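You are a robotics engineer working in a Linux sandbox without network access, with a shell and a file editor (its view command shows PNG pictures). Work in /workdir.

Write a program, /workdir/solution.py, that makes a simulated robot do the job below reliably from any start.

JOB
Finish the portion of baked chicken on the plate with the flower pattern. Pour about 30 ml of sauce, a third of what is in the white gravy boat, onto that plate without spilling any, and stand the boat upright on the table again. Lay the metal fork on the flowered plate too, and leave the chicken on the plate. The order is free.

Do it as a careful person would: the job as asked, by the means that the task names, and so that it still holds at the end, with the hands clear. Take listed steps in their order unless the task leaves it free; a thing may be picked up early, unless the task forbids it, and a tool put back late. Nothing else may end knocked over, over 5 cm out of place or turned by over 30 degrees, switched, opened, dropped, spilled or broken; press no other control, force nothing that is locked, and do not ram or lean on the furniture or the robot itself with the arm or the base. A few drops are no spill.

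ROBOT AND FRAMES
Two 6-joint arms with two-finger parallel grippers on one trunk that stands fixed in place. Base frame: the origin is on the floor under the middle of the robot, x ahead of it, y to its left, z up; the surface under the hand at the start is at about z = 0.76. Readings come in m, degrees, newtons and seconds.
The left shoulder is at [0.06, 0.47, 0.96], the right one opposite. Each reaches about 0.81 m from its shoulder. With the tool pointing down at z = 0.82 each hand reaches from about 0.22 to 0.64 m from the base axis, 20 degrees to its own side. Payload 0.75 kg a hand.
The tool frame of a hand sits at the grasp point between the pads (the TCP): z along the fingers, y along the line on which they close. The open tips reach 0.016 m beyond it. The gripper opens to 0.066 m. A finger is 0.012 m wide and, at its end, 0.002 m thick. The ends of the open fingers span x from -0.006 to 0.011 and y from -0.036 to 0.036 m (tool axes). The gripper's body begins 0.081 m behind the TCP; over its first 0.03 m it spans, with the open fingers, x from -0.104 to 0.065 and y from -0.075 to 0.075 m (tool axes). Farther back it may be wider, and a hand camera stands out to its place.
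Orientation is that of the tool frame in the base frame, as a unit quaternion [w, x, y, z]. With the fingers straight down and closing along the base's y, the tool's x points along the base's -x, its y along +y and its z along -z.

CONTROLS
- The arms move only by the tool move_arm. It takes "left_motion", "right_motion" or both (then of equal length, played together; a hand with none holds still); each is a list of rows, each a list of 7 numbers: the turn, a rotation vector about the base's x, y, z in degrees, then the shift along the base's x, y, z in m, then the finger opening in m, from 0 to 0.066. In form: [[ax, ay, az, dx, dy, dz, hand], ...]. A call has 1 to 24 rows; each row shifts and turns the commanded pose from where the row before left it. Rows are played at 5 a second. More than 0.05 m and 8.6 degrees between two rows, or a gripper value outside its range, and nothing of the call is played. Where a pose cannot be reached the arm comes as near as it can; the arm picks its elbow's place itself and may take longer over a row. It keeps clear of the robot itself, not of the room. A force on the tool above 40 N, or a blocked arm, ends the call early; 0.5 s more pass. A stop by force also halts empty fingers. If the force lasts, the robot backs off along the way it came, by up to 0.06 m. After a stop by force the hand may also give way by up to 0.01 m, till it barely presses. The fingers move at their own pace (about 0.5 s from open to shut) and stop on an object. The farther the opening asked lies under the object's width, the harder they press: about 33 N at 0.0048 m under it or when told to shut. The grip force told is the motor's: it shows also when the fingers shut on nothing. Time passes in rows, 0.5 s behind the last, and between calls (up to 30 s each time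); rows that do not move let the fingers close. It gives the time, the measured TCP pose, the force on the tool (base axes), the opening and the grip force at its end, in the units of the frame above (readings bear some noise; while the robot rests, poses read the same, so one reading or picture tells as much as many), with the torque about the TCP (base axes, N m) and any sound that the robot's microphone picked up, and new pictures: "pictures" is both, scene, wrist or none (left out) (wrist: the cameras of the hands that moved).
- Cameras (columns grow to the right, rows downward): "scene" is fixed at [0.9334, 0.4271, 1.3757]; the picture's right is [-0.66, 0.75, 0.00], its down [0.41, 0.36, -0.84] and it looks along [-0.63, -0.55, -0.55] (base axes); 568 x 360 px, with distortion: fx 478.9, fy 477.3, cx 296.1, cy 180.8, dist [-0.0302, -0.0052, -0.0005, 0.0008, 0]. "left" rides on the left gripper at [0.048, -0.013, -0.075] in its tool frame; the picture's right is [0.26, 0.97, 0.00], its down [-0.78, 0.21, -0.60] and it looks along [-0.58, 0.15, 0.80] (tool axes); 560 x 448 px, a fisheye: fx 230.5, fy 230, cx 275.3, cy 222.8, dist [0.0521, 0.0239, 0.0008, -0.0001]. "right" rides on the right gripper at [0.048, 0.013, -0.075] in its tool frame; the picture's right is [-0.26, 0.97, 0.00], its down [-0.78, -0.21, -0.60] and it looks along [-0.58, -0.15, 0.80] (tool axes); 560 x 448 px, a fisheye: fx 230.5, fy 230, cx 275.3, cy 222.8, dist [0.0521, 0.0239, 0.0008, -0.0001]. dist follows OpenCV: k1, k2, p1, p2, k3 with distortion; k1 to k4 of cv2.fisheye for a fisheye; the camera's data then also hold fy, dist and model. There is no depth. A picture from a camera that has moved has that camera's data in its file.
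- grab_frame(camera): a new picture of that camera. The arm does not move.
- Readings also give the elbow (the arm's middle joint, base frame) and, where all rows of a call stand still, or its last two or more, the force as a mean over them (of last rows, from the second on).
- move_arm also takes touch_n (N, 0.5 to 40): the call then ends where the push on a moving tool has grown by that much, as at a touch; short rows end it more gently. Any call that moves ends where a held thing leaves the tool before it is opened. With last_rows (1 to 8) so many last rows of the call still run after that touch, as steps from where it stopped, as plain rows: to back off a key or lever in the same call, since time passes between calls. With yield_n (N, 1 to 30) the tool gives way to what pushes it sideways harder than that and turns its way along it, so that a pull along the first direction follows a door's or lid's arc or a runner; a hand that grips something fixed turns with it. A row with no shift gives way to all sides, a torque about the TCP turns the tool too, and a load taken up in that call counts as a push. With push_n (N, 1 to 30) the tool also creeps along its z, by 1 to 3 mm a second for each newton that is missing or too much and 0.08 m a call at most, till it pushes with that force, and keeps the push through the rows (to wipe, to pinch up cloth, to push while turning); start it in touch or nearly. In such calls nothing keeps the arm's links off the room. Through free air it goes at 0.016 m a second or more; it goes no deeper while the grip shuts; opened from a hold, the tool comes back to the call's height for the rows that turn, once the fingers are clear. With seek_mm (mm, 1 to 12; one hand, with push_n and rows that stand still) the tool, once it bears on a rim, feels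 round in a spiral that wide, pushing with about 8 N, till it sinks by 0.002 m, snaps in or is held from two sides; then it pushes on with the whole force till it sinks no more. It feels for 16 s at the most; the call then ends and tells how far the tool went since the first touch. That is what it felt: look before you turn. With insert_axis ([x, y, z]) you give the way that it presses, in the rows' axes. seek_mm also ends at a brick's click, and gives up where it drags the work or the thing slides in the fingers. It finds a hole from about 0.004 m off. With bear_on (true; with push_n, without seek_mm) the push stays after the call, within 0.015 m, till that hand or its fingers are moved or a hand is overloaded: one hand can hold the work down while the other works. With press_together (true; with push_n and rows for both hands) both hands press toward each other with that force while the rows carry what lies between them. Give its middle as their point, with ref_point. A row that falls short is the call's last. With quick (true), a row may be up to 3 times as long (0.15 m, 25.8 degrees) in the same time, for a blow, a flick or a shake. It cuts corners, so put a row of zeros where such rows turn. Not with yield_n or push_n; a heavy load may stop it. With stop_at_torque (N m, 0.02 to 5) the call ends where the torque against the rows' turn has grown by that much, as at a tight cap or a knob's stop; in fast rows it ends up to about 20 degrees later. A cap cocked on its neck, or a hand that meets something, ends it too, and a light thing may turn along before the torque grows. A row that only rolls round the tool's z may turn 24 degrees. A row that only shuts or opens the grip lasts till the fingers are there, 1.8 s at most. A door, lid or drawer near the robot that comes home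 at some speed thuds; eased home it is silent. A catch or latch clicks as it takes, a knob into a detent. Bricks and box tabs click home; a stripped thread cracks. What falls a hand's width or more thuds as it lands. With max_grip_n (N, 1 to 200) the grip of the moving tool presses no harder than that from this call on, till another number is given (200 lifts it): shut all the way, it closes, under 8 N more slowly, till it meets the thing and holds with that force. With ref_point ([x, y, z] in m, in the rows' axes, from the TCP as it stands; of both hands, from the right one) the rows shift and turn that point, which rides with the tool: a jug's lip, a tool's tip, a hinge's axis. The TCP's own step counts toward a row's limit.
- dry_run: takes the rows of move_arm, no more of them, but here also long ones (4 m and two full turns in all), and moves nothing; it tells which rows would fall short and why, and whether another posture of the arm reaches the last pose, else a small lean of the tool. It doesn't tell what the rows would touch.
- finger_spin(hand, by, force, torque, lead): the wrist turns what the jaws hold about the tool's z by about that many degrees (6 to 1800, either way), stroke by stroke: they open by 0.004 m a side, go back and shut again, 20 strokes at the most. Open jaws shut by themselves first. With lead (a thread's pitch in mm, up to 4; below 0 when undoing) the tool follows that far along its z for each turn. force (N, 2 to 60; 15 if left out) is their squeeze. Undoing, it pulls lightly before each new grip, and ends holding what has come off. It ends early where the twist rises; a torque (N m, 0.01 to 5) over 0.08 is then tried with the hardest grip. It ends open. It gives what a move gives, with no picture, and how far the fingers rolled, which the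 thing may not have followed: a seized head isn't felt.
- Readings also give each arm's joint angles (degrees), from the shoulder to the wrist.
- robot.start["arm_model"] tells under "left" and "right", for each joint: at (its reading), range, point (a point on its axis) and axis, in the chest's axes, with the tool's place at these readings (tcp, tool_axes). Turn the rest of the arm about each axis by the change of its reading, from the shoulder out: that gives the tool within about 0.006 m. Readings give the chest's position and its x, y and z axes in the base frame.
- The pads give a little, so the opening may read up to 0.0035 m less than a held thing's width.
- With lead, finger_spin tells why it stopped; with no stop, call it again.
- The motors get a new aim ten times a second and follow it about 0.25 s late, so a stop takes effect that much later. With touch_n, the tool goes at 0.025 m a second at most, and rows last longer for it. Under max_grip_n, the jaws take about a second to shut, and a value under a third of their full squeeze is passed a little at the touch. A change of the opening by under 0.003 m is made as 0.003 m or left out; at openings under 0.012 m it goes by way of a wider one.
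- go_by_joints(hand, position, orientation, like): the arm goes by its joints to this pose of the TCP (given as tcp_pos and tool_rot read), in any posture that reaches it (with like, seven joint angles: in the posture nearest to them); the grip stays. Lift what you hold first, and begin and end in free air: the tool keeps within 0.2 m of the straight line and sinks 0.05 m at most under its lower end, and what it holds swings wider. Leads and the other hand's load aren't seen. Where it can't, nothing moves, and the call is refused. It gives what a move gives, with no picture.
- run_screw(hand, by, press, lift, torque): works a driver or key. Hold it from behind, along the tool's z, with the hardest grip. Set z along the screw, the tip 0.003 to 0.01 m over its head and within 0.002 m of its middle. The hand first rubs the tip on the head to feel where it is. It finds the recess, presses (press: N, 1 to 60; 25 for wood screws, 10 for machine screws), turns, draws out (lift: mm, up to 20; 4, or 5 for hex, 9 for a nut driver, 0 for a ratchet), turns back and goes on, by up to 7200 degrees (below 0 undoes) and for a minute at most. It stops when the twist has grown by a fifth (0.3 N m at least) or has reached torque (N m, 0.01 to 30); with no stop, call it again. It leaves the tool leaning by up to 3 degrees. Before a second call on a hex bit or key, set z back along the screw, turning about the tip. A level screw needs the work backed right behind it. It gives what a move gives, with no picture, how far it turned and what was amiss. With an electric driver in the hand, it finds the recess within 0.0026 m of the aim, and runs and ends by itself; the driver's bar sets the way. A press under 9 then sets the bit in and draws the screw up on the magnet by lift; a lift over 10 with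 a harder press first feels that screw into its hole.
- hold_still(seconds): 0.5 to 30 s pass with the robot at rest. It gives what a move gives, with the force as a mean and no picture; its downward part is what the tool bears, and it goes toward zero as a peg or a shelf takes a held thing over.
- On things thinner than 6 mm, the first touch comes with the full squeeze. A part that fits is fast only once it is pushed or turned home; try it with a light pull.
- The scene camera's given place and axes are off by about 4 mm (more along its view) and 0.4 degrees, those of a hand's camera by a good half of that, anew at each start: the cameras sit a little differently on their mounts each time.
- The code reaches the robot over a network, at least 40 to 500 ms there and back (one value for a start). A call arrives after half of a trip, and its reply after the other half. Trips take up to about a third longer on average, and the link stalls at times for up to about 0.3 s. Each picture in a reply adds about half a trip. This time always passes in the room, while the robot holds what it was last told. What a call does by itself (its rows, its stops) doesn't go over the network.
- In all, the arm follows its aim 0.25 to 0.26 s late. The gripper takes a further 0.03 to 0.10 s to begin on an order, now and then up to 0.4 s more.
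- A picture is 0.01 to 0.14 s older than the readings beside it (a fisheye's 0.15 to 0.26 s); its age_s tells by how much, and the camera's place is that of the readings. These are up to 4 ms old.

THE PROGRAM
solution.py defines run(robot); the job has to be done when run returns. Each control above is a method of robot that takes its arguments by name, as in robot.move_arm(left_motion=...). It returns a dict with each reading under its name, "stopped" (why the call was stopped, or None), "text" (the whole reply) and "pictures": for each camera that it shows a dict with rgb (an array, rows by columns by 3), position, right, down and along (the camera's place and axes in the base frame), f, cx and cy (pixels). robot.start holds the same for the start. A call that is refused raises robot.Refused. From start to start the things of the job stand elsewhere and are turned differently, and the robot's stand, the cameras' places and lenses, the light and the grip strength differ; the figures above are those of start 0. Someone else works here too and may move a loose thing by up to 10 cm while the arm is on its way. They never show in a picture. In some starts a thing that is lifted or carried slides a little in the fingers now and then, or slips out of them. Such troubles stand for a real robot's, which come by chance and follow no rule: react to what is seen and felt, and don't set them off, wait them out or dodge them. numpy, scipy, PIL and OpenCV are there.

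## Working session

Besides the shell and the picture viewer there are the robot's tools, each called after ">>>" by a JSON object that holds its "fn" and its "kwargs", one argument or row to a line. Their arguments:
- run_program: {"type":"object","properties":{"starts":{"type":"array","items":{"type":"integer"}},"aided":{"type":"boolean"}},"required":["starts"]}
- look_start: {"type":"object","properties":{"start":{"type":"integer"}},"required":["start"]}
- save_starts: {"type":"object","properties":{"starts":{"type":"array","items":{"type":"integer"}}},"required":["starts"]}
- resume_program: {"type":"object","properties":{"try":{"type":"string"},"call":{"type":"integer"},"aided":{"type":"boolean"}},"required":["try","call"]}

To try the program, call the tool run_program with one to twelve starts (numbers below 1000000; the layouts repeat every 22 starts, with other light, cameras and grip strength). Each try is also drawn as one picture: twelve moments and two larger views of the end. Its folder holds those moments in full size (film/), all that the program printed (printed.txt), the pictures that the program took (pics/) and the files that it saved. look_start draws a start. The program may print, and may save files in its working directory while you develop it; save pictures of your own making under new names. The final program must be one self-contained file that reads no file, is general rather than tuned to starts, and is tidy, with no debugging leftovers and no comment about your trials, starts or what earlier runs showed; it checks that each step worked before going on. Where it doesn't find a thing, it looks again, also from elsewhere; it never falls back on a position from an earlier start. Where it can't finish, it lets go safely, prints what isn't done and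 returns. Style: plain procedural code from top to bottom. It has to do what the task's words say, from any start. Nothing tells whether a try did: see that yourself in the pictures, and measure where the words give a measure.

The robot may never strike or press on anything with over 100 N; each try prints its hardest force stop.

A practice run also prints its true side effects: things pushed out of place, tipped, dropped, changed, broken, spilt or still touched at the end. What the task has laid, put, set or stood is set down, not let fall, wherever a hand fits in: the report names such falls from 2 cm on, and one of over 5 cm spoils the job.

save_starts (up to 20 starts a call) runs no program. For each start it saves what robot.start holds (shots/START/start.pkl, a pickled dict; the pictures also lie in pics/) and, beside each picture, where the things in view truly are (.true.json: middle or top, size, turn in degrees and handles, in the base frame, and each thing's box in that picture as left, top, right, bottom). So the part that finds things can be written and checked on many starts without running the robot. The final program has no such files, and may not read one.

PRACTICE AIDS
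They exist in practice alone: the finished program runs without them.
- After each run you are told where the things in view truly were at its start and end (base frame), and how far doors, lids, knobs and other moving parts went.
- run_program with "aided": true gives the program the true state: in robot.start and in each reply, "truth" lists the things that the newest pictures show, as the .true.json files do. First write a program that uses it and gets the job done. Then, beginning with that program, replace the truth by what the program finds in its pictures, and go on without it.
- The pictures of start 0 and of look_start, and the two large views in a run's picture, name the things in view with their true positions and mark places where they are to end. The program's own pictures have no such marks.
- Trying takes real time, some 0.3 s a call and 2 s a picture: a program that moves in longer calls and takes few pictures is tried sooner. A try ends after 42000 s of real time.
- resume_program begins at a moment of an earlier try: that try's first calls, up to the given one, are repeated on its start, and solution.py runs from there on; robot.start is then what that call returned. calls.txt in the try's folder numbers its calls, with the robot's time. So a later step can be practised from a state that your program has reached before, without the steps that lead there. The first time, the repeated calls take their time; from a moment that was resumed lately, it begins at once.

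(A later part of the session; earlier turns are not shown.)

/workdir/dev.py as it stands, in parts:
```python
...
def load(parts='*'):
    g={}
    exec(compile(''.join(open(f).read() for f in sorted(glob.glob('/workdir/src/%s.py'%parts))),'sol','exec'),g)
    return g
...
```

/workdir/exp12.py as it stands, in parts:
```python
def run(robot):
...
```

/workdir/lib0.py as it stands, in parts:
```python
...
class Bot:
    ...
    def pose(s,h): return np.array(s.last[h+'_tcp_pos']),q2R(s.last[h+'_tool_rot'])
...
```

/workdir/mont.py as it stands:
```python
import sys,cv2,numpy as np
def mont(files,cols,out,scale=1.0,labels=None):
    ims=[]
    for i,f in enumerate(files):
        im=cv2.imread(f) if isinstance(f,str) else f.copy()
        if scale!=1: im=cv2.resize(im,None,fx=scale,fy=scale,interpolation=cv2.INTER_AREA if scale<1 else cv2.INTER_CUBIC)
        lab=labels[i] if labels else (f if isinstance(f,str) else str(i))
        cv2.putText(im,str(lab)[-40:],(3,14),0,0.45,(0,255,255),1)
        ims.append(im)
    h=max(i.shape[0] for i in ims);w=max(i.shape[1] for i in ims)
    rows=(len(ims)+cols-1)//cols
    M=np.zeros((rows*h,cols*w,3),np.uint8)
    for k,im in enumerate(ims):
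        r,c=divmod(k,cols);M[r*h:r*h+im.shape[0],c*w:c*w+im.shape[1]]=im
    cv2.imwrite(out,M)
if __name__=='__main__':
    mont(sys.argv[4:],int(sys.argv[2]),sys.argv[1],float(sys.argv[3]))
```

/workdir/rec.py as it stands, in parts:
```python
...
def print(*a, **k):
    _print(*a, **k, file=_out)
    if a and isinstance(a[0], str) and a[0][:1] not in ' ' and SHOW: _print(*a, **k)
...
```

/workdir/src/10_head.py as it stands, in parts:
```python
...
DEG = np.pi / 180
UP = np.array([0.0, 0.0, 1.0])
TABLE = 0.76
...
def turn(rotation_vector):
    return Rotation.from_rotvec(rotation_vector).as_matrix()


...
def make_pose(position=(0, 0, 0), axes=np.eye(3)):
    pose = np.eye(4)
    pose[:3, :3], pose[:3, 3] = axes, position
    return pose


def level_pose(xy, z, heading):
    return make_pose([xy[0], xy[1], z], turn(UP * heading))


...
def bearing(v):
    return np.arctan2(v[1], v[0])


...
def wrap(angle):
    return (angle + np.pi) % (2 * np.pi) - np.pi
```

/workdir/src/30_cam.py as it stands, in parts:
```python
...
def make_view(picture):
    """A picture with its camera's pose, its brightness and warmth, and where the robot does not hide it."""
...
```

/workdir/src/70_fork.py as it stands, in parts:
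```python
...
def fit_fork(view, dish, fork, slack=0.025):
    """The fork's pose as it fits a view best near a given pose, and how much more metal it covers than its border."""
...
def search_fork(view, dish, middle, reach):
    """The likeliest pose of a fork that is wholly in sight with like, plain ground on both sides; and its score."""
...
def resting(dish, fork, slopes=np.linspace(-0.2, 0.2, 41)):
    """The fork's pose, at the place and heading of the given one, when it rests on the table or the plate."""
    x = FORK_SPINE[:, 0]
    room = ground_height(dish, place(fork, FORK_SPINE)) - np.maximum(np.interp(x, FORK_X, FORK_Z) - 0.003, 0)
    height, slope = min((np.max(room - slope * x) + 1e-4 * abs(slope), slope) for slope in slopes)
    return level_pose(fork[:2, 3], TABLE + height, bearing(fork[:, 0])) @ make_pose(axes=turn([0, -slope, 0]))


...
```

```bash
cd /workdir; cat src/70_fork.py; cat exp12.py rec.py
```

```text
# ---------------------------------------------------------------- the fork
# Its frame: origin on the table under its middle, x toward the tines, z up.

FORK_X, FORK_HALF_WIDTH, FORK_Z = np.transpose([[-99, 3, 2], [-86, 9, 4], [-60, 7, 8], [-15, 4.5, 13], [10, 3.5, 14],
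                                                [28, 4, 9], [38, 13, 5], [55, 13.5, 2], [99, 10.5, 9]]) / 1000
FORK_SPINE = np.outer(np.linspace(-0.099, 0.099, 28), [1, 0, 0])
FORK_GAP = 0.024
FINGERTIPS = np.array([0.0037, 0, 0.016])


def local_median(image, clear, size):
    """The median around each cell; hidden cells count in turn as highest and lowest, and so cancel."""
    low, span = image.min(), np.ptp(image) + 1e-6
    levels = np.where(clear, np.rint((image - low) / span * 255), np.indices(image.shape).sum(0) % 2 * 255)
    return cv2.medianBlur(levels.astype(np.uint8), size) * span / 255 + low


def metal_view(view, dish, middle, reach):
    """A top view that tells, from 0 to 1, how much each cell looks like metal.

    On the table metal glitters and is greyer than the ground. On the plate it is darker and warmer than the china
    and its blue pattern, and less yellow than the food.
    """
    eye, top = view.pose[:3, 3], top_view(view, middle[2], middle, reach, 0.002)
    blur = 0.0007 * view.lens["f"] / np.linalg.norm(eye - middle)
    light, warmth, red, yellow = (sample(cv2.GaussianBlur(image, (0, 0), blur), top.pixels)
                                  for image in (view.light, view.warmth, np.log(view.rgb[..., 0] + 12), view.sauce))
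    at_rim = eye + (top.points - eye) * (eye[2] - dish.middle[2]) / (eye[2] - middle[2])
    beyond_rim = np.linalg.norm(at_rim - dish.middle, axis=2) - PLATE_RADIUS
    table, plate = top.clear & (beyond_rim > 0.006), top.clear & (beyond_rim < -0.006)

    fine = cv2.GaussianBlur(np.abs(light - local_median(light, table, 5)) * table, (0, 0), 0.8)
    coarse = np.abs(light - local_median(light, table, 35)) + 2 * np.maximum(local_median(warmth, table, 35) - warmth, 0)
    glitter = np.sqrt(ramp(fine, 0.004, 0.026) * ramp(coarse, 0, 0.18))

    china = plate & (yellow < 0.3)
    dark = ramp(local_median(cv2.dilate(red, np.ones((3, 3))), china, 35) - red, 0.1, 0.35)
    tint = ramp(yellow - local_median(yellow, china, 35), -0.01, 0.07) * ramp(yellow, 0.45, 0.3)
    top.metal = np.select([table, plate, top.clear], [glitter, dark * tint, 0.15])
    top.warmth = np.where(table, warmth, np.median(warmth[top.clear]))
    return top


def fork_lines(x, shares, margins=(0,)):
    """Points along the fork, at shares of its half width and by margins farther out."""
    half, z = np.interp(x, FORK_X, FORK_HALF_WIDTH), np.interp(x, FORK_X, FORK_Z)
    return np.concatenate([np.column_stack([x, share * half + np.sign(share) * margin, z])
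                           for share in shares for margin in margins])


def fork_parts():
    """For five stretches of the fork, points on it and points around it."""
    parts = []
    for start, end in ((-0.096, -0.06), (-0.06, -0.015), (-0.015, 0.03), (0.038, 0.066), (0.066, 0.097)):
        x = np.arange(start, end, 0.0025)
        around = fork_lines(x, (-1, 1), (0.004, 0.008, 0.012))
        if max(-start, end) > 0.09:
            around = np.r_[around, fork_lines(np.sign(end) * np.arange(0.104, 0.119, 0.003), np.linspace(-1, 1, 5))]
        parts.append((fork_lines(x, np.linspace(-0.85, 0.85, 5)), around))
    return parts


def fit_fork(view, dish, fork, slack=0.025):
    """The fork's pose as it fits a view best near a given pose, and how much more metal it covers than its border."""
    top, eye, found = metal_view(view, dish, fork[:3, 3], 0.16), view.pose[:3, 3], []
    shifts = np.stack(np.meshgrid(np.arange(-slack, slack + 0.001, 0.0025), np.linspace(-0.012, 0.012, 25), [0]), -1).reshape(-1, 1, 3)

    def cover(pose, points):
        rays = place(pose, points + shifts) - eye
        cells = (eye + rays * (fork[2, 3] - eye[2]) / rays[..., 2:] - top.points[0, 0])[..., 1::-1] / top.step
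        shown = sample(1.0 * top.clear, cells).mean(1)
        return sample(top.metal, cells).mean(1) / (shown + 0.05), shown

    for swing in np.radians(np.arange(-6, 7)):
        pose, score, in_sight = fork @ make_pose(axes=turn(UP * swing)), 0, 0
        for on, around in fork_parts():
            (inside, shown), (outside, shown_around) = cover(pose, on), cover(pose, around)
            weight = np.minimum(shown, 2 * shown_around)
            score, in_sight = score + weight * (inside - outside), in_sight + weight
        best = np.argmax(score)
        found.append((score[best], pose @ make_pose(shifts[best, 0]), score[best] / max(in_sight[best], 2)))
    return max(found, key=lambda entry: entry[0])[1:]


def search_fork(view, dish, middle, reach):
    """The likeliest pose of a fork that is wholly in sight with like, plain ground on both sides; and its score."""
    top = metal_view(view, dish, np.r_[middle[:2], TABLE + 0.012], reach + 0.12)
    within = np.linalg.norm(top.points[..., :2] - middle[:2], axis=2) < reach
    parts, flanks, found = fork_parts(), fork_lines(np.arange(-0.07, 0.07, 0.004), (-1, 1), (0.01, 0.016, 0.022)), []
    for heading in np.radians(np.arange(0, 360, 4)):
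        axes, each = turn(UP * heading).T, []
        for on, around in parts:
            weights = np.r_[np.full(len(on), 1 / len(on)), np.full(len(around), -1.3 / len(around))]
            each.append(np.maximum(spread(top, top.metal, np.r_[on, around] @ axes, weights), 0))
        score = np.minimum(np.mean(np.sqrt(each), axis=0), 1.1 * np.mean(np.sqrt(each[3:]), axis=0))
        busy = spread(top, top.metal + ~top.clear, flanks @ axes, 1 / len(flanks))
        unlike = spread(top, top.warmth, flanks @ axes, np.sign(flanks[:, 1]) / len(flanks))
        score = (score ** 2 - np.maximum(busy - 0.3, 0) - np.abs(unlike)) * within
        found.append((level_pose(top.points[best_cell(score)], TABLE, heading), score.max()))
    b = max(found, key=lambda entry: entry[1])  # DEV
    print("   fork", round(b[1], 2), b[0][:2, 3].round(3), round(bearing(b[0][:, 0]) / DEG))  # DEV
    return max(found, key=lambda entry: entry[1])


def look_at_fork(arm, spot):
    """A view from right above a spot, and the pose of the fork that lies there or None."""
    view = look_at(arm, spot, 0.3)
    fork, score = search_fork(view, spot, 0.12)
    return view, fit_fork(view, fork)[0] if score > 0.28 else None


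def by_nearness(arms, spot):
    return sorted(arms, key=lambda arm: np.linalg.norm(arm.shoulder - spot))


def find_fork(arms, views):
    def search(view, middle, reach):
        guess, score = search_fork(view, middle, min(reach, 0.28))
        return look_at_fork(by_nearness(arms, guess[:3, 3])[0], guess[:3, 3])[1] if score > 0.22 else None

    return seek(arms, views, search, "fork")


def resting(dish, fork, slopes=np.linspace(-0.2, 0.2, 41)):
    """The fork's pose, at the place and heading of the given one, when it rests on the table or the plate."""
    x = FORK_SPINE[:, 0]
    room = ground_height(dish, place(fork, FORK_SPINE)) - np.maximum(np.interp(x, FORK_X, FORK_Z) - 0.003, 0)
    height, slope = min((np.max(room - slope * x) + 1e-4 * abs(slope), slope) for slope in slopes)
    return level_pose(fork[:2, 3], TABLE + height, bearing(fork[:, 0])) @ make_pose(axes=turn([0, -slope, 0]))


def lies_on_plate(dish, fork):
    radii = np.linalg.norm((place(fork, FORK_SPINE) - dish.middle)[:, :2], axis=1)
    return radii.max() < PLATE_RADIUS + 0.025 and radii.mean() < 0.11


def fork_grips():
    """Hand poses in the fork's frame that pinch its handle with the tips just above the table, each with a cost."""
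    grips = []
    for along, lean, side in product((-0.015, 0.005, -0.035, -0.055), np.radians([0, -12, 12, -24, 24, -36, 36]),
                                     np.radians([0, -8, 8, -16, 16, -24, 24, -30, 30])):
        height, half_width = np.interp(along, FORK_X, FORK_Z), np.interp(along, FORK_X, FORK_HALF_WIDTH)
        tips = max(height - 0.009, 0.001 + 0.007 * abs(np.sin(lean)) + FORK_GAP / 2 * abs(np.sin(side)))
        if height - tips - half_width * abs(np.sin(side)) > 0.003:
            cost = ((along + 0.012) / 0.025) ** 2 + (lean / (24 * DEG)) ** 2 + (side / (16 * DEG)) ** 2
            for heading in (0, np.pi):
                axes = turn([side, 0, 0]) @ turn([0, lean, 0]) @ turn(UP * heading) @ turn([0, np.pi, 0])
                grips.append((cost, make_pose([along, (height - tips) * np.tan(side), tips] - axes @ FINGERTIPS, axes)))
    return grips


def blind_risk(fork, grip, dish):
    """A cost for hand parts that come lower than a glass or shaker is tall, unless toward the plate."""
    middles, radii = hand_balls(FORK_GAP)
    middles, plate = place(grip, middles), place(np.linalg.inv(fork), dish.middle)
    beside = (middles[:, 1] * np.sign(plate[1]) - radii > -0.05) & (np.abs(middles[:, 0]) + radii < 0.12)
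    over_plate = np.linalg.norm((middles - plate)[:, :2], axis=1) < PLATE_RADIUS
    return (np.max((0.098 - middles[:, 2] + radii)[~(beside | over_plate)], initial=0) / 0.008) ** 2


def fork_way(fork, middle, heading, roll, lateness, posts):
    """The fork's poses to a place on the plate, as low as clears the rim and the posts."""
    swing = wrap(heading - bearing(fork[:, 0]))
    way = [level_pose(fork[:2, 3] + share * (middle - fork[:3, 3])[:2], TABLE, heading - (1 - share ** lateness) * swing)
           @ make_pose(axes=turn([share ** 2 * roll, 0, 0])) for share in np.linspace(0, 1, 8)]
    posts = np.reshape(posts, (-1, 4))
    gaps = np.array([KDTree(place(pose, FORK_SPINE)[:, :2]).query(posts[:, :2])[0] for pose in way]) - posts[:, 2]
    heights = np.max((gaps < np.minimum(gaps[0] - 0.002, 0.022)) * posts[:, 3], axis=1, initial=PLATE_HEIGHT)
    heights = maximum_filter1d(heights, 3) + 0.017
    return [shifted(pose, UP * height) for pose, height in zip(way, heights)] + [shifted(way[-1], UP * PLATE_HEIGHT)]


def summit(way):
    return max(pose[2, 3] for pose in way) - TABLE


def fork_ways(dish, fork, posts):
    """Ways that lay the fork on the plate beside the chicken, each with a cost."""
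    ways = []
    for side in np.radians(np.arange(0, 360, 12)):
        for radius in (0.02, 0.03, 0.04, 0.05, 0.06, 0.07):
            middle = dish.middle + radius * toward(side)
            if chicken_distance(dish, place(level_pose(middle, TABLE, side + np.pi / 2), FORK_SPINE)).min() > 0.03:
                for heading, roll in product((side + np.pi / 2, side - np.pi / 2), np.radians([0, -14, 14, -28, 28])):
                    way = min((fork_way(fork, middle, heading, roll, lateness, posts) for lateness in (2, 1)), key=summit)
                    cost = (radius / 0.05) ** 4 + (roll / (20 * DEG)) ** 2 + (summit(way) / 0.045) ** 2
                    ways.append((cost + (wrap(heading - bearing(fork[:, 0])) / (120 * DEG)) ** 2, way))
                break
    return ways


def plan_fork(arm, fork, dish, posts):
    """The grip and the way that bring the fork onto the plate with the most room to spare, and their cost."""
    posts = posts + [[*(dish.middle[:2] + point), 0.003, CHICKEN_HEIGHT] for point in dish.chicken.data[::7]]
    ways, options = fork_ways(dish, fork, posts), []
    for cost, grip in fork_grips():
        cost += blind_risk(fork, grip, dish)
        tips = place(fork @ grip, FINGERTIPS + np.outer([-0.8, 0.8], [0, FORK_GAP, 0]))
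        if cost < 40 and np.all(tips[:, 2] + 0.005 > TABLE + ground_height(dish, tips)):
            cost += strain(arm, [raised(fork @ grip)] + [shifted(fork @ grip, UP * up) for up in (0.1, 0.05, 0)], FORK_GAP, posts)
            options += [(cost + more, (grip, way)) for more, way in ways if cost + more < 40]

    def effort(option):
        grip, way = option
        if strain(arm, [way[-1] @ grip], FORK_GAP, posts) == np.inf:
            return np.inf
        return strain(arm, [pose @ grip for pose in way], FORK_GAP, posts)

    return cheapest(options, effort)


def boat_posts(boat):
    return [[*place(boat, [x, 0, 0])[:2], radius, 0.075] for x, radius in ((-0.08, 0.022), (-0.012, 0.048), (0.036, 0.047), (0.08, 0.017))]




def hover_at_fork(arm, fork, pose):
    """Take the open hand to a pose in the fork's frame and look. Returns the fork's pose, set right sideways."""
    move(arm, fork @ pose, FORK_GAP, speed=0.08)
    settle(arm, 0.003)
    seen, score = fit_fork(take_view(arm.robot, arm), fork)
    along, aside, _ = (np.linalg.inv(fork) @ seen)[:3, 3]
    print("   near fork", round(score, 2), round(along * 1000), round(aside * 1000), round(turn_between(fork, seen)[2] / DEG))  # DEV
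    if score < 0.22 or abs(along) > 0.022 or abs(aside) > 0.008:
        raise Trouble("the fork is no longer where it was")
    return fork @ make_pose([0, (np.linalg.inv(fork) @ seen @ pose)[1, 3] - pose[1, 3], 0])


def put_fork_down(arm, dish, grip):
    """Lower the fork till it is just above what lies under it, let go and back off upward."""
    fork = arm.goal @ np.linalg.inv(grip)
    if finger_gap(arm) > 0.001:
        move(arm, shifted(arm.goal, UP * min(0, resting(dish, fork, [0])[2, 3] + 0.003 - fork[2, 3])), speed=0.03)
        settle(arm, 0.002, 2)
    print("   laid", ((hand_pose(arm) - arm.goal)[:3, 3] * 1000).round(1), finger_gap(arm), (arm.goal @ np.linalg.inv(grip))[:3, 3].round(4))  # DEV
    take_view(arm.robot, arm)  # DEV
    play(arm, [], gap=FORK_GAP, rest=2)
    move(arm, shifted(arm.goal, UP * 0.05), speed=0.06)


def move_fork(arm, fork, dish, grip, way):
    """Pick the fork up, take it along its way and lay it down."""
    travel(arm, raised(fork @ grip), FORK_GAP)
    for height in (0.08, 0.025):
        fork = hover_at_fork(arm, fork, shifted(grip, UP * height))
    move(arm, fork @ grip, speed=0.04)
    settle(arm, 0.0015, 2)
    print("   at", ((np.linalg.inv(fork) @ hand_pose(arm) - grip)[:3, 3] * 1000).round(1), (turn_between(fork @ grip, hand_pose(arm)) / DEG).round(1))  # DEV
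    take_view(arm.robot, arm)  # DEV
    try:
        squeeze(arm)
        print("   gap", finger_gap(arm))  # DEV
        if not 0.001 < finger_gap(arm) < 0.018:
            raise Trouble("the fingers did not close on the fork's handle")
        move(arm, shifted(arm.goal, UP * (way[0][2, 3] - fork[2, 3])), speed=0.05)
        settle(arm, 0.004, 1)
        take_view(arm.robot, arm)  # DEV
        move_through(arm, [pose @ grip for pose in way[1:-1]], speed=0.08)
        settle(arm, 0.003, 2)
        if finger_gap(arm) < 0.001:
            raise Trouble("the fork has slipped out of the fingers")
    finally:
        put_fork_down(arm, dish, grip)


def lay_fork(arms, job):
    """Bring the fork onto the plate with the arm that does it best, and see that it lies there."""
    views, dish, _ = survey(arms)
    boats = [boat for boat in (search_boat(view, WORK_MIDDLE, 0.35) for view in views) if boat is not None]
    guess, plans = find_fork(arms, views), []
    for arm in by_nearness(arms, guess[:3, 3]):
        fork_view, fork = look_at_fork(arm, guess[:3, 3])
        dish_view, dish = look_at_dish(arm, dish)
        dish.chicken = job.chicken or dish.chicken
        if fork is not None:
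            if lies_on_plate(dish, fork):
                return
            posts = find_mill(views + [fork_view, dish_view]) + [post for boat in boats[:1] for post in boat_posts(boat)]
            fork = resting(dish, fork)
            plan, cost = plan_fork(arm, fork, dish, posts)
            print("   fork plan", arm.hand, round(cost, 1), plan and (plan[0][:3].round(3).tolist(), (plan[1][-1][:2, 3] - dish.middle[:2]).round(3), summit(plan[1])))  # DEV
            plans += [(cost, arm, fork, dish, *plan)] if plan else []
            if cost < 12:
                break
    if not plans:
        raise Trouble("no arm can bring the fork to the plate")
    _, arm, fork, dish, grip, way = min(plans, key=lambda plan: plan[0])
    park(arm.other)
    move_fork(arm, fork, dish, grip, way)
    view, dish = look_at_dish(arm, dish)
    fork, score = fit_fork(view, resting(dish, way[-1], [0]))
    print("   after", round(score, 2), (fork - way[-1])[:2, 3].round(3), arm.robot.truth.get("dinner fork"))  # DEV
    if score < 0.15 or not lies_on_plate(dish, fork):
        raise Trouble("the fork is not to be seen on the plate")


def run(robot):
    arms = make_arms(robot)
    job = SimpleNamespace(chicken=None)
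    robot.tag = 'cal'
    calibrate_arms(arms)
    robot.tag = 'survey'
    views, dish, posts = survey(arms)
    boat = seek(arms, views, search_boat, 'boat')
    robot.tag = 'boat'
    arm = arms[0]
    dish = look_at_dish(arm, dish)[1]
    job.chicken = dish.chicken
    boat = search_boat(look_at(arm, boat[:3, 3]), boat[:3, 3], 0.15)
    stance, cost = plan_pour(arm, boat, dish, posts)
    print('plan', np.r_[(stance[:2] - dish.middle[:2]) * 1000, stance[2:] / DEG].round(), round(cost, 1))
    travel(arm, raised(boat @ shifted(POUR_GRIP, WAY_IN[0])), BOAT_GAP)
    volume, boat = gauge_boat(arm, boat)
    robot.tag = 'held'
    boat = pour_once(arm, boat, dish, stance, volume, volume - 30, 0)
    robot.tag = 'after'
    after, boat = gauge_boat(arm, boat)
    print('VOL', volume, after, volume - after); _print('VOL', round(volume, 1), round(volume - after, 1))
    robot.tag = 'fork'
    for attempt in range(3):
        try:
            lay_fork(arms, job)
            break
        except Trouble as e:
            print('TROUBLE', e); _print('T', e)
    for arm in arms: look_at(arm, dish.middle, 0.3)
    for arm in arms: park(arm)

import pickle, builtins
_print = builtins.print
class _Out:
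    t = ''
    def write(s, x): s.t += x
    def close(s): open('out.txt', 'w').write(s.t)
_out = _Out()
def print(*a, **k):
    _print(*a, **k, file=_out)
    if a and isinstance(a[0], str) and a[0][:1] not in ' ' and SHOW: _print(*a, **k)
SHOW = False
np.set_printoptions(precision=4, suppress=True, linewidth=170)
class Rec:
    """records every call"""
    def __init__(s, robot):
        s.r = robot; s.start = robot.start; s.Refused = robot.Refused; s.log = [("start", {}, robot.start)]; s.truth = {}; s.extra = {}; s.note(robot.start)
    def note(s, r):
        for t in r.get("truth") or []:
            if t["name"] != "baked chicken thigh": s.truth[t["name"]] = t
    def __getattr__(s, name):
        def call(**kw):
            r = getattr(s.r, name)(**kw); s.log.append((name, kw, r)); s.note(r); return r
        return call
    def save(s): pickle.dump((s.log, s.extra), open("log.pkl", "wb"))
_take_view = take_view
def take_view(robot, arm=None):
    v = _take_view(robot, arm); v.n = len(robot.log) - 1
    robot.extra[v.n] = dict(pose=v.pose, hand=arm.hand if arm else "scene", tool=hand_pose(arm) if arm else None, tag=getattr(robot, "tag", None) if "tag" in robot.__dict__ else None,
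                            offsets=arm.offsets if arm else None, mount=arm.mount if arm else None, truth=dict(robot.truth))
    return v
_run = run
def run(robot):
    robot = Rec(robot)
    try: _run(robot)
    except Exception:
        import traceback; print(traceback.format_exc()); _print('CRASH', traceback.format_exc()[-300:])
    finally: robot.save(); _out.close()
```

```bash
cd /workdir; cat dev.py sub.py show.sh; ls; ls runs | tail -20
```

```text
import pickle,json,glob,numpy as np,cv2,time
from mont import mont
def load(parts='*'):
    g={}
    exec(compile(''.join(open(f).read() for f in sorted(glob.glob('/workdir/src/%s.py'%parts))),'sol','exec'),g)
    return g
def shot(s):
    st=pickle.load(open(f'/workdir/shots/{s}/start.pkl','rb'));T={}
    for c in ['scene','left','right']:
        for t in json.load(open(f'/workdir/shots/{s}/pics/000_{c}.true.json'))['things']: T.setdefault(t['name'],t)
    return st,T
def gray(a,lo=None,hi=None):
    lo=a.min() if lo is None else lo;hi=a.max() if hi is None else hi
    return cv2.cvtColor((np.clip((a-lo)/(hi-lo+1e-9),0,1)*255).astype(np.uint8),cv2.COLOR_GRAY2BGR)
from types import SimpleNamespace
np.set_printoptions(precision=4, suppress=True, linewidth=170)
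def replay(g,run):
    """arms and views of a recorded run"""
    log,ex=pickle.load(open(glob.glob(f'/workdir/runs/{run}/log.pkl')[0],'rb'))
    robot=SimpleNamespace(start=log[0][2]);arms={h:g['make_arm'](robot,h) for h in('left','right')};V=[]
    for n,e in ex.items():
        h=e['hand'];v=g['make_view'](log[n][2]['pictures'][h]);v.n=n;v.hand=h;v.tag=e['tag'];v.truth=e['truth'];v.e=e
        if h!='scene':
            a=arms[h];k=n
            while h+'_tcp_pos' not in log[k][2]:k-=1
            a.reply=log[k][2];v.reply=a.reply
            v.joints,v.tool=g['read_joints'](a,a.reply),g['read_pose'](a);v.on_tool=np.linalg.inv(v.tool)@v.pose
            v.raw=v.pose;v.pose=e['pose']
        V.append(v)
    return log,arms,V
def bgr(v): return cv2.cvtColor(np.clip(v.rgb,0,255).astype(np.uint8),cv2.COLOR_RGB2BGR)
def dots(g,im,v,P,c=(0,0,255),k=1,r=1):
    if len(P):
        for u in g['project'](v,P): cv2.circle(im,tuple(int(round(((x+.5)*k-.5)*8)) for x in u),int(r*8),c,-1,cv2.LINE_AA,3)
    return im
def big(v,k): return cv2.resize(bgr(v),None,fx=k,fy=k,interpolation=cv2.INTER_CUBIC)
def sub(f,*pairs):
    s=open(f).read()
    for a,b in zip(pairs[::2],pairs[1::2]):
        assert a in s,(f,a); s=s.replace(a,b)
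    open(f,'w').write(s)
#!/bin/bash
# show.sh RUN_startN [pattern]
grep -h "${2:-held\|left \|plan\|VOL\|rror\|Troub}" runs/$1/out.txt | sed 's/np.float64//g; s/  */ /g; s/\[ /[/g; s/ \]/]/g; s/stance \[[^ ]* [^ ]* [^ ]* \([^ ]*\)\]/tilt \1/' | cut -c1-140
ba.pkl
ba.py
ba2.pkl
cam.py
chick.pkl
dev.py
edges.pkl
exp1.py
exp10.py
exp11.py
exp12.py
exp2.py
exp3.py
exp4.py
exp5.py
exp6.py
exp7.py
exp8.py
exp9.py
fk.py
fork.pkl
held.pkl
inner.pkl
kin.py
lib0.py
mk.sh
mont.py
old60.py
over.pkl
pics
rec.py
runs
shape.pkl
shape.py
shots
show.sh
shview.py
solution.py
src
start0
sub.py
t1.py
t10.py
t11.py
t12.py
t13.py
t14.py
t15.py
t16.py
t17.py
t18.py
t19.py
t2.py
t20.py
t21.py
t22.py
t23.py
t24.py
t25.py
t26.py
t27.py
t28.py
t29.py
t3.py
t30.py
t31.py
t32.py
t33.py
t34.py
t35.py
t36.py
t37.py
t38.py
t39.py
t4.py
t40.py
t41.py
t42.py
t43.py
t44.py
t45.py
t46.py
t47.py
t48.py
t49.py
t5.py
t6.py
t7.py
t8.py
t9.py
tab.py
v
014_start19
015_start0
015_start19
015_start8
016_start8
017_start0
017_start15
017_start5
017_start8
018_start0
018_start1
018_start15
018_start2
018_start5
018_start8
019_start10
019_start11
019_start3
019_start6
019_start7
```

```bash
cd /workdir; cat t43.py; cat t48.py; cat t35.py; cat t10.py
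```

```text
from dev import *
import sys
src=''.join(open(f).read() for f in sorted(glob.glob('/workdir/src/*.py'))).replace('print("   fork"','(""').replace("    return max(found, key=lambda entry: entry[1])\n","    return found\n")
g={};exec(src,g);globals().update(g)
D=pickle.load(open('over.pkl','rb'))
for d in D[int(sys.argv[1])::2]:
    v=make_view(d.lens);v.pose=d.pose;f=d.truth['dinner fork'];c=np.array(f['centre']);dish=SimpleNamespace(middle=d.plate)
    found=search_fork(v,dish,v.pose[:3,3],.2);F=level_pose(c,TABLE,f['yaw']*DEG)
    near=[x for x in found if np.linalg.norm((x[0][:3,3]-c)[:2])<.025 and abs(wrap(bearing(x[0][:,0])-f['yaw']*DEG))<.3];far=[x for x in found if not any(x is n for n in near)]
    b=max(far,key=lambda x:x[1]);n=max(near,key=lambda x:x[1]) if near else None;dist=np.linalg.norm((v.pose[:3,3]-c)[:2])
    ft=fit_fork(v,dish,resting(dish,F))
    if c[2]>.772 and dist<.2 or b[1]>.27 and (n is None or b[1]>n[1]-.05) or dist<.1 and (n is None or n[1]<.45) or c[2]<.772 and False:
        print(d.run[:3],d.run[9:],d.hand[0],d.n,'ON' if c[2]>.772 else '',round(dist,2),n and round(n[1],2),'| false',round(b[1],2),(b[0][:2,3]-c[:2]).round(2),round(wrap(bearing(b[0][:,0])-f['yaw']*DEG)/DEG),'fit',round(ft[1],2),((np.linalg.inv(F)@ft[0])[:2,3]*1000).round())
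from dev import *
import os
g=load();globals().update(g)
D=[]
for run in sorted(os.listdir('runs')):
    if run[:3] in('015','017','018','019') and os.path.exists(f'runs/{run}/log.pkl'):
        try: log,arms,V=replay(g,run)
        except Exception as e: print(run,e);continue
        for v in V:
            if v.hand!='scene' and v.tag in('over','fork','boat','after') and v.pose[2,3]>1.03 and v.pose[2,2]<-.7 and v.reply[v.hand+'_finger_gap']>.06:
                pl=np.array(v.truth['flowered plate']['centre'])
                if np.linalg.norm((v.pose[:3,3]-pl)[:2])>.33: continue
                if any(d.run==run and np.allclose(d.pose,v.pose,atol=.012) and d.truth['dinner fork']==v.truth['dinner fork'] for d in D): continue
                import io,contextlib
                with contextlib.redirect_stdout(io.StringIO()): p=find_plate(v,pl,.05)
                D.append(SimpleNamespace(run=run,hand=v.hand,tag=v.tag,lens=v.lens,pose=v.pose,truth=v.truth,plate=p[0] if p else pl+[0,0,.01],n=v.n))
pickle.dump(D,open('over.pkl','wb'));print(len(D))
from dev import *
import sys
g=load();globals().update(g)
ch=pickle.load(open('chick.pkl','rb'))
def scene(s):
    st,T=shot(s);robot=SimpleNamespace(start=st);arms=[make_arm(robot,h) for h in HANDS]
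    P=np.array(T['flowered plate']['centre']);dish=SimpleNamespace(middle=P,chicken=KDTree(ch));b=T['gravy boat'];B=level_pose(b['centre'],TABLE,(b['yaw']+180)*DEG)
    if s%22 in(4,12): B=level_pose(P[:2]+unit(B[:2,3]-P[:2])*.21,TABLE,-np.pi/2)
    f=T['dinner fork'];F=level_pose(f['centre'],TABLE,f['yaw']*DEG)
    posts=[[P[0]-.13,P[1]-.245,.026,.18]]+boat_posts(B)
    other=[[P[0]-.22,P[1]-.25,.021,.088],[P[0],P[1]-.27,.04,.092],[P[0]+.115,P[1]-.26,.04,.092]]
    return arms,dish,F,posts,other,B
def tell(s,arms,dish,F,posts,other):
        t=time.time();out=[];g['print']=lambda *a:out.append(a[1])
        try:a,grip,W=plan_fork(arms,F,dish,posts)
        except Trouble: print(s,'none',round(time.time()-t));return
        goal=W[-1];W=[F]+W;P=[w@grip for w in W];Q=[solve_joints(a,p,a.home) for p in P];z=grip[:3,2];cp=[[*(dish.middle[:2]+p),.003,.052] for p in ch[::5]]
        sw=np.concatenate([place(w,FORK_SPINE) for w in W]);fc=min(np.hypot(*(sw[:,:2]-o[:2]).T).min()-o[2] for o in other)
        print(s,f'{a.hand[0]} c{out[0]:.1f} x{place(grip,FINGERTIPS)[0]*1000:.0f} ln{np.arcsin(z[0])/DEG:.0f} sd{np.arctan2(z[1],-z[2])/DEG:.0f} risk{blind_risk(F,grip,dish):.1f} at{bearing(goal[:2,3]-dish.middle[:2])/DEG:.0f}/{np.linalg.norm(goal[:2,3]-dish.middle[:2])*1000:.0f} sw{wrap(bearing(goal[:,0])-bearing(F[:,0]))/DEG:.0f} roll{np.arcsin(goal[2,1])/DEG:.0f} H{(W[1][2,3]-TABLE)*1000:.0f} J3 {Q[0][2]/DEG:.0f},{Q[-1][2]/DEG:.0f} clr{min(hand_clearance(p,FORK_GAP,posts) for p in P)*1000:.0f} oth{min(hand_clearance(p,FORK_GAP,other) for p in P)*1000:.0f} ch{hand_clearance(P[-1],FORK_GAP,cp)*1000:.0f} fk{fc*1000:.0f} {time.time()-t:.0f}s',flush=True)
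if __name__=='__main__':
  for s in range(int(sys.argv[1]),22,2):
    arms,dish,F,posts,other,B=scene(s);tell(s,arms,dish,F,posts,other)
from dev import *
g=load();globals().update(g)
ch=pickle.load(open('chick.pkl','rb'));grip=pitch(-SEAT_TURN,PINCH)@POUR_GRIP
seen=set()
for s in range(22):
    st,T=shot(s);robot=SimpleNamespace(start=st);arms={h:make_arm(robot,h) for h in HANDS}
    dish=SimpleNamespace(middle=np.array(T['flowered plate']['centre']),chicken=KDTree(ch));b=T['gravy boat'];B=level_pose(b['centre'],TABLE,(b['yaw']+180)*DEG)@make_pose([.0,0,0])
    f=T['dinner fork'];fk=f"fork {((np.array(f['centre'])-dish.middle)[:2]*1000).round()} {f['yaw']}"
    key=(*dish.middle[:2],*b['centre'])
    if key in seen: print(s,dish.middle[:2],fk);continue
    seen.add(key)
    posts=[[*T['pepper mill']['centre'][:2],.026,.18]] if 'pepper mill' in T else [];o=''
    for h,a in arms.items():
        t=time.time();stn,c=plan_pour(a,B,dish,posts)
        if stn is None:o+=f' {h} none';continue
        P=[B@POUR_GRIP,rocking_hand(B,POUR_GRIP,1)]+hand_way(dish,grip,stance_of(B@pitch(SEAT_TILT,BOAT_TOE)),stn,np.linspace(0,1,5))+[hand_at(dish,grip,np.r_[stn[:3],t*DEG]) for t in (42,50)]
        Q=[solve_joints(a,p,a.home) for p in P]
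        o+=f' {h} c={c:.1f} spot {((stn[:2]-dish.middle[:2])*1000).round()} hd {wrap(stn[2])/DEG:.0f} lip {place(P[-2]@np.linalg.inv(grip),BOAT_LIP)[2]-TABLE:.3f} room {[round(joint_room(a,q)/DEG) for q in Q]} q {(Q[1]/DEG).round()} {(Q[-1]/DEG).round()}'
    print(s,dish.middle[:2],fk,o)
```

```bash
cd /workdir; cat > t50.py <<'E'
from dev import *
import sys
g=load();g['print']=lambda *a,**k:None;globals().update({k:v for k,v in g.items() if k!='print'})
D=pickle.load(open('over.pkl','rb'))
for d in D[int(sys.argv[1])::2]:
    v=make_view(d.lens);v.pose=d.pose;f=d.truth['dinner fork'];c=np.array(f['centre']);dish=SimpleNamespace(middle=d.plate)
    dist=np.linalg.norm((v.pose[:3,3]-c)[:2])
    if dist>.17: continue
    G,s=search_fork(v,dish,c,.12);F=level_pose(c,TABLE,f['yaw']*DEG)
    fits=[fit_fork(v,dish,resting(dish,G@make_pose(axes=turn(UP*h)))) for h in (0,np.pi)]
    B=max(fits,key=lambda x:x[1]);e=(np.linalg.inv(F)@B[0])
    eh=wrap(bearing(G[:,0])-f['yaw']*DEG)/DEG
    if abs(eh)>10 or abs(bearing(e[:,0]))>.1 or abs(fits[0][1]-fits[1][1])<.06 or s<.4 or abs(e[0,3])>.012 or abs(e[1,3])>.005:
      print(d.run[:3],d.run[9:],d.hand[0],d.n,'ON' if c[2]>.772 else '',round(dist,2),'s',round(s,2),round(eh),'fits',[round(float(x[1]),2) for x in fits],(e[:2,3]*1000).round(),round(bearing(e[:,0])/DEG))
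E
(python3 t50.py 0 > a.txt & python3 t50.py 1 > b.txt; wait); cat a.txt b.txt | sort
```

```text
015 19 l 31  0.05 s 0.73 1 fits [0.74, 0.63] [  5. -10.] 0
015 19 r 36  0.05 s 0.53 -3 fits [0.62, 0.52] [-11.  -7.] -3
017 0 r 43  0.05 s 0.54 -1 fits [0.6, 0.55] [-5.  1.] 1
017 15 l 45  0.06 s 0.52 0 fits [0.61, 0.53] [-9. -6.] 1
017 8 r 37  0.13 s 0.29 -3 fits [0.62, 0.54] [ 3. -7.] -1
018 0 l 88 ON 0.16 s 0.19 -88 fits [0.24, 0.25] [17. 59.] 92
018 0 l 90 ON 0.13 s 0.57 0 fits [0.58, 0.47] [-36.   1.] 0
018 0 r 33  0.05 s 0.56 -1 fits [0.61, 0.57] [-5.  1.] 0
018 1 r 32  0.06 s 0.65 1 fits [0.72, 0.57] [ 2. -5.] 0
018 1 r 34  0.06 s 0.66 1 fits [0.72, 0.58] [ 4. -5.] 0
018 1 r 36  0.08 s 0.55 1 fits [0.7, 0.59] [ 1. -5.] -1
018 1 r 50  0.04 s 0.66 -1 fits [0.71, 0.59] [ 2. -6.] 0
018 1 r 52  0.05 s 0.63 -1 fits [0.69, 0.56] [ 4. -6.] 0
018 1 r 56  0.17 s 0.4 -1 fits [0.72, 0.51] [ 4. -7.] -2
018 1 r 83 ON 0.08 s 0.54 -2 fits [0.6, 0.53] [-1. -5.] 1
018 15 l 42  0.05 s 0.51 0 fits [0.61, 0.52] [-4. -6.] 1
018 15 l 70 ON 0.04 s 0.54 1 fits [0.54, 0.46] [-21.  -8.] -1
018 2 r 32  0.11 s 0.67 0 fits [0.68, 0.57] [-3.  9.] 0
018 2 r 34  0.06 s 0.61 0 fits [0.67, 0.57] [-4. 10.] 0
018 2 r 36  0.06 s 0.52 0 fits [0.67, 0.57] [-4.  9.] 1
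018 2 r 50  0.14 s 0.36 -3 fits [0.58, 0.46] [-1.  9.] -2
018 2 r 52  0.06 s 0.23 -179 fits [0.48, 0.58] [-2.  9.] 0
018 2 r 54  0.12 s 0.2 -3 fits [0.58, 0.47] [-3.  7.] -1
018 2 r 77 ON 0.09 s 0.42 -174 fits [0.45, 0.57] [-1.  8.] 1
018 8 r 31  0.06 s 0.53 1 fits [0.6, 0.51] [ 4. -6.] 0
018 8 r 35  0.04 s 0.47 1 fits [0.57, 0.5] [ 4. -6.] 0
018 8 r 39  0.13 s 0.16 17 fits [0.17, 0.15] [-67. -59.] 15
018 8 r 65 ON 0.06 s 0.52 0 fits [0.63, 0.49] [-6. -7.] 0
019 10 l 160  0.13 s 0.53 1 fits [0.67, 0.59] [13. 11.] -1
019 10 r 149  0.15 s 0.48 -3 fits [0.58, 0.53] [-5.  1.] -2
019 10 r 151  0.05 s 0.68 -3 fits [0.72, 0.61] [-2.  7.] -2
019 10 r 153  0.06 s 0.65 -3 fits [0.71, 0.61] [-2.  6.] -1
019 10 r 182  0.09 s 0.58 -3 fits [0.63, 0.55] [-0.  8.] -2
019 10 r 184  0.06 s 0.58 -3 fits [0.63, 0.56] [-3.  7.] -2
019 10 r 204  0.06 s 0.58 -3 fits [0.65, 0.58] [-3.  7.] -2
019 6 l 185 ON 0.15 s 0.26 2 fits [0.27, 0.2] [-26.   2.] 3
019 6 r 153  0.11 s 0.32 0 fits [0.53, 0.44] [ 2. -1.] 0
019 6 r 180 ON 0.08 s 0.37 -178 fits [0.38, 0.47] [-4. -3.] 2
019 6 r 190 ON 0.08 s 0.37 -178 fits [0.37, 0.42] [-22.  -3.] 2
019 7 l 186 ON 0.04 s 0.42 -3 fits [0.44, 0.38] [-15.  -2.] -1
019 7 r 153  0.06 s 0.57 0 fits [0.66, 0.59] [ 4. -6.] 2
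019 7 r 181 ON 0.05 s 0.63 1 fits [0.64, 0.55] [-1. -9.] 0
019 7 r 191 ON 0.06 s 0.6 1 fits [0.62, 0.53] [-1. -9.] 0
```

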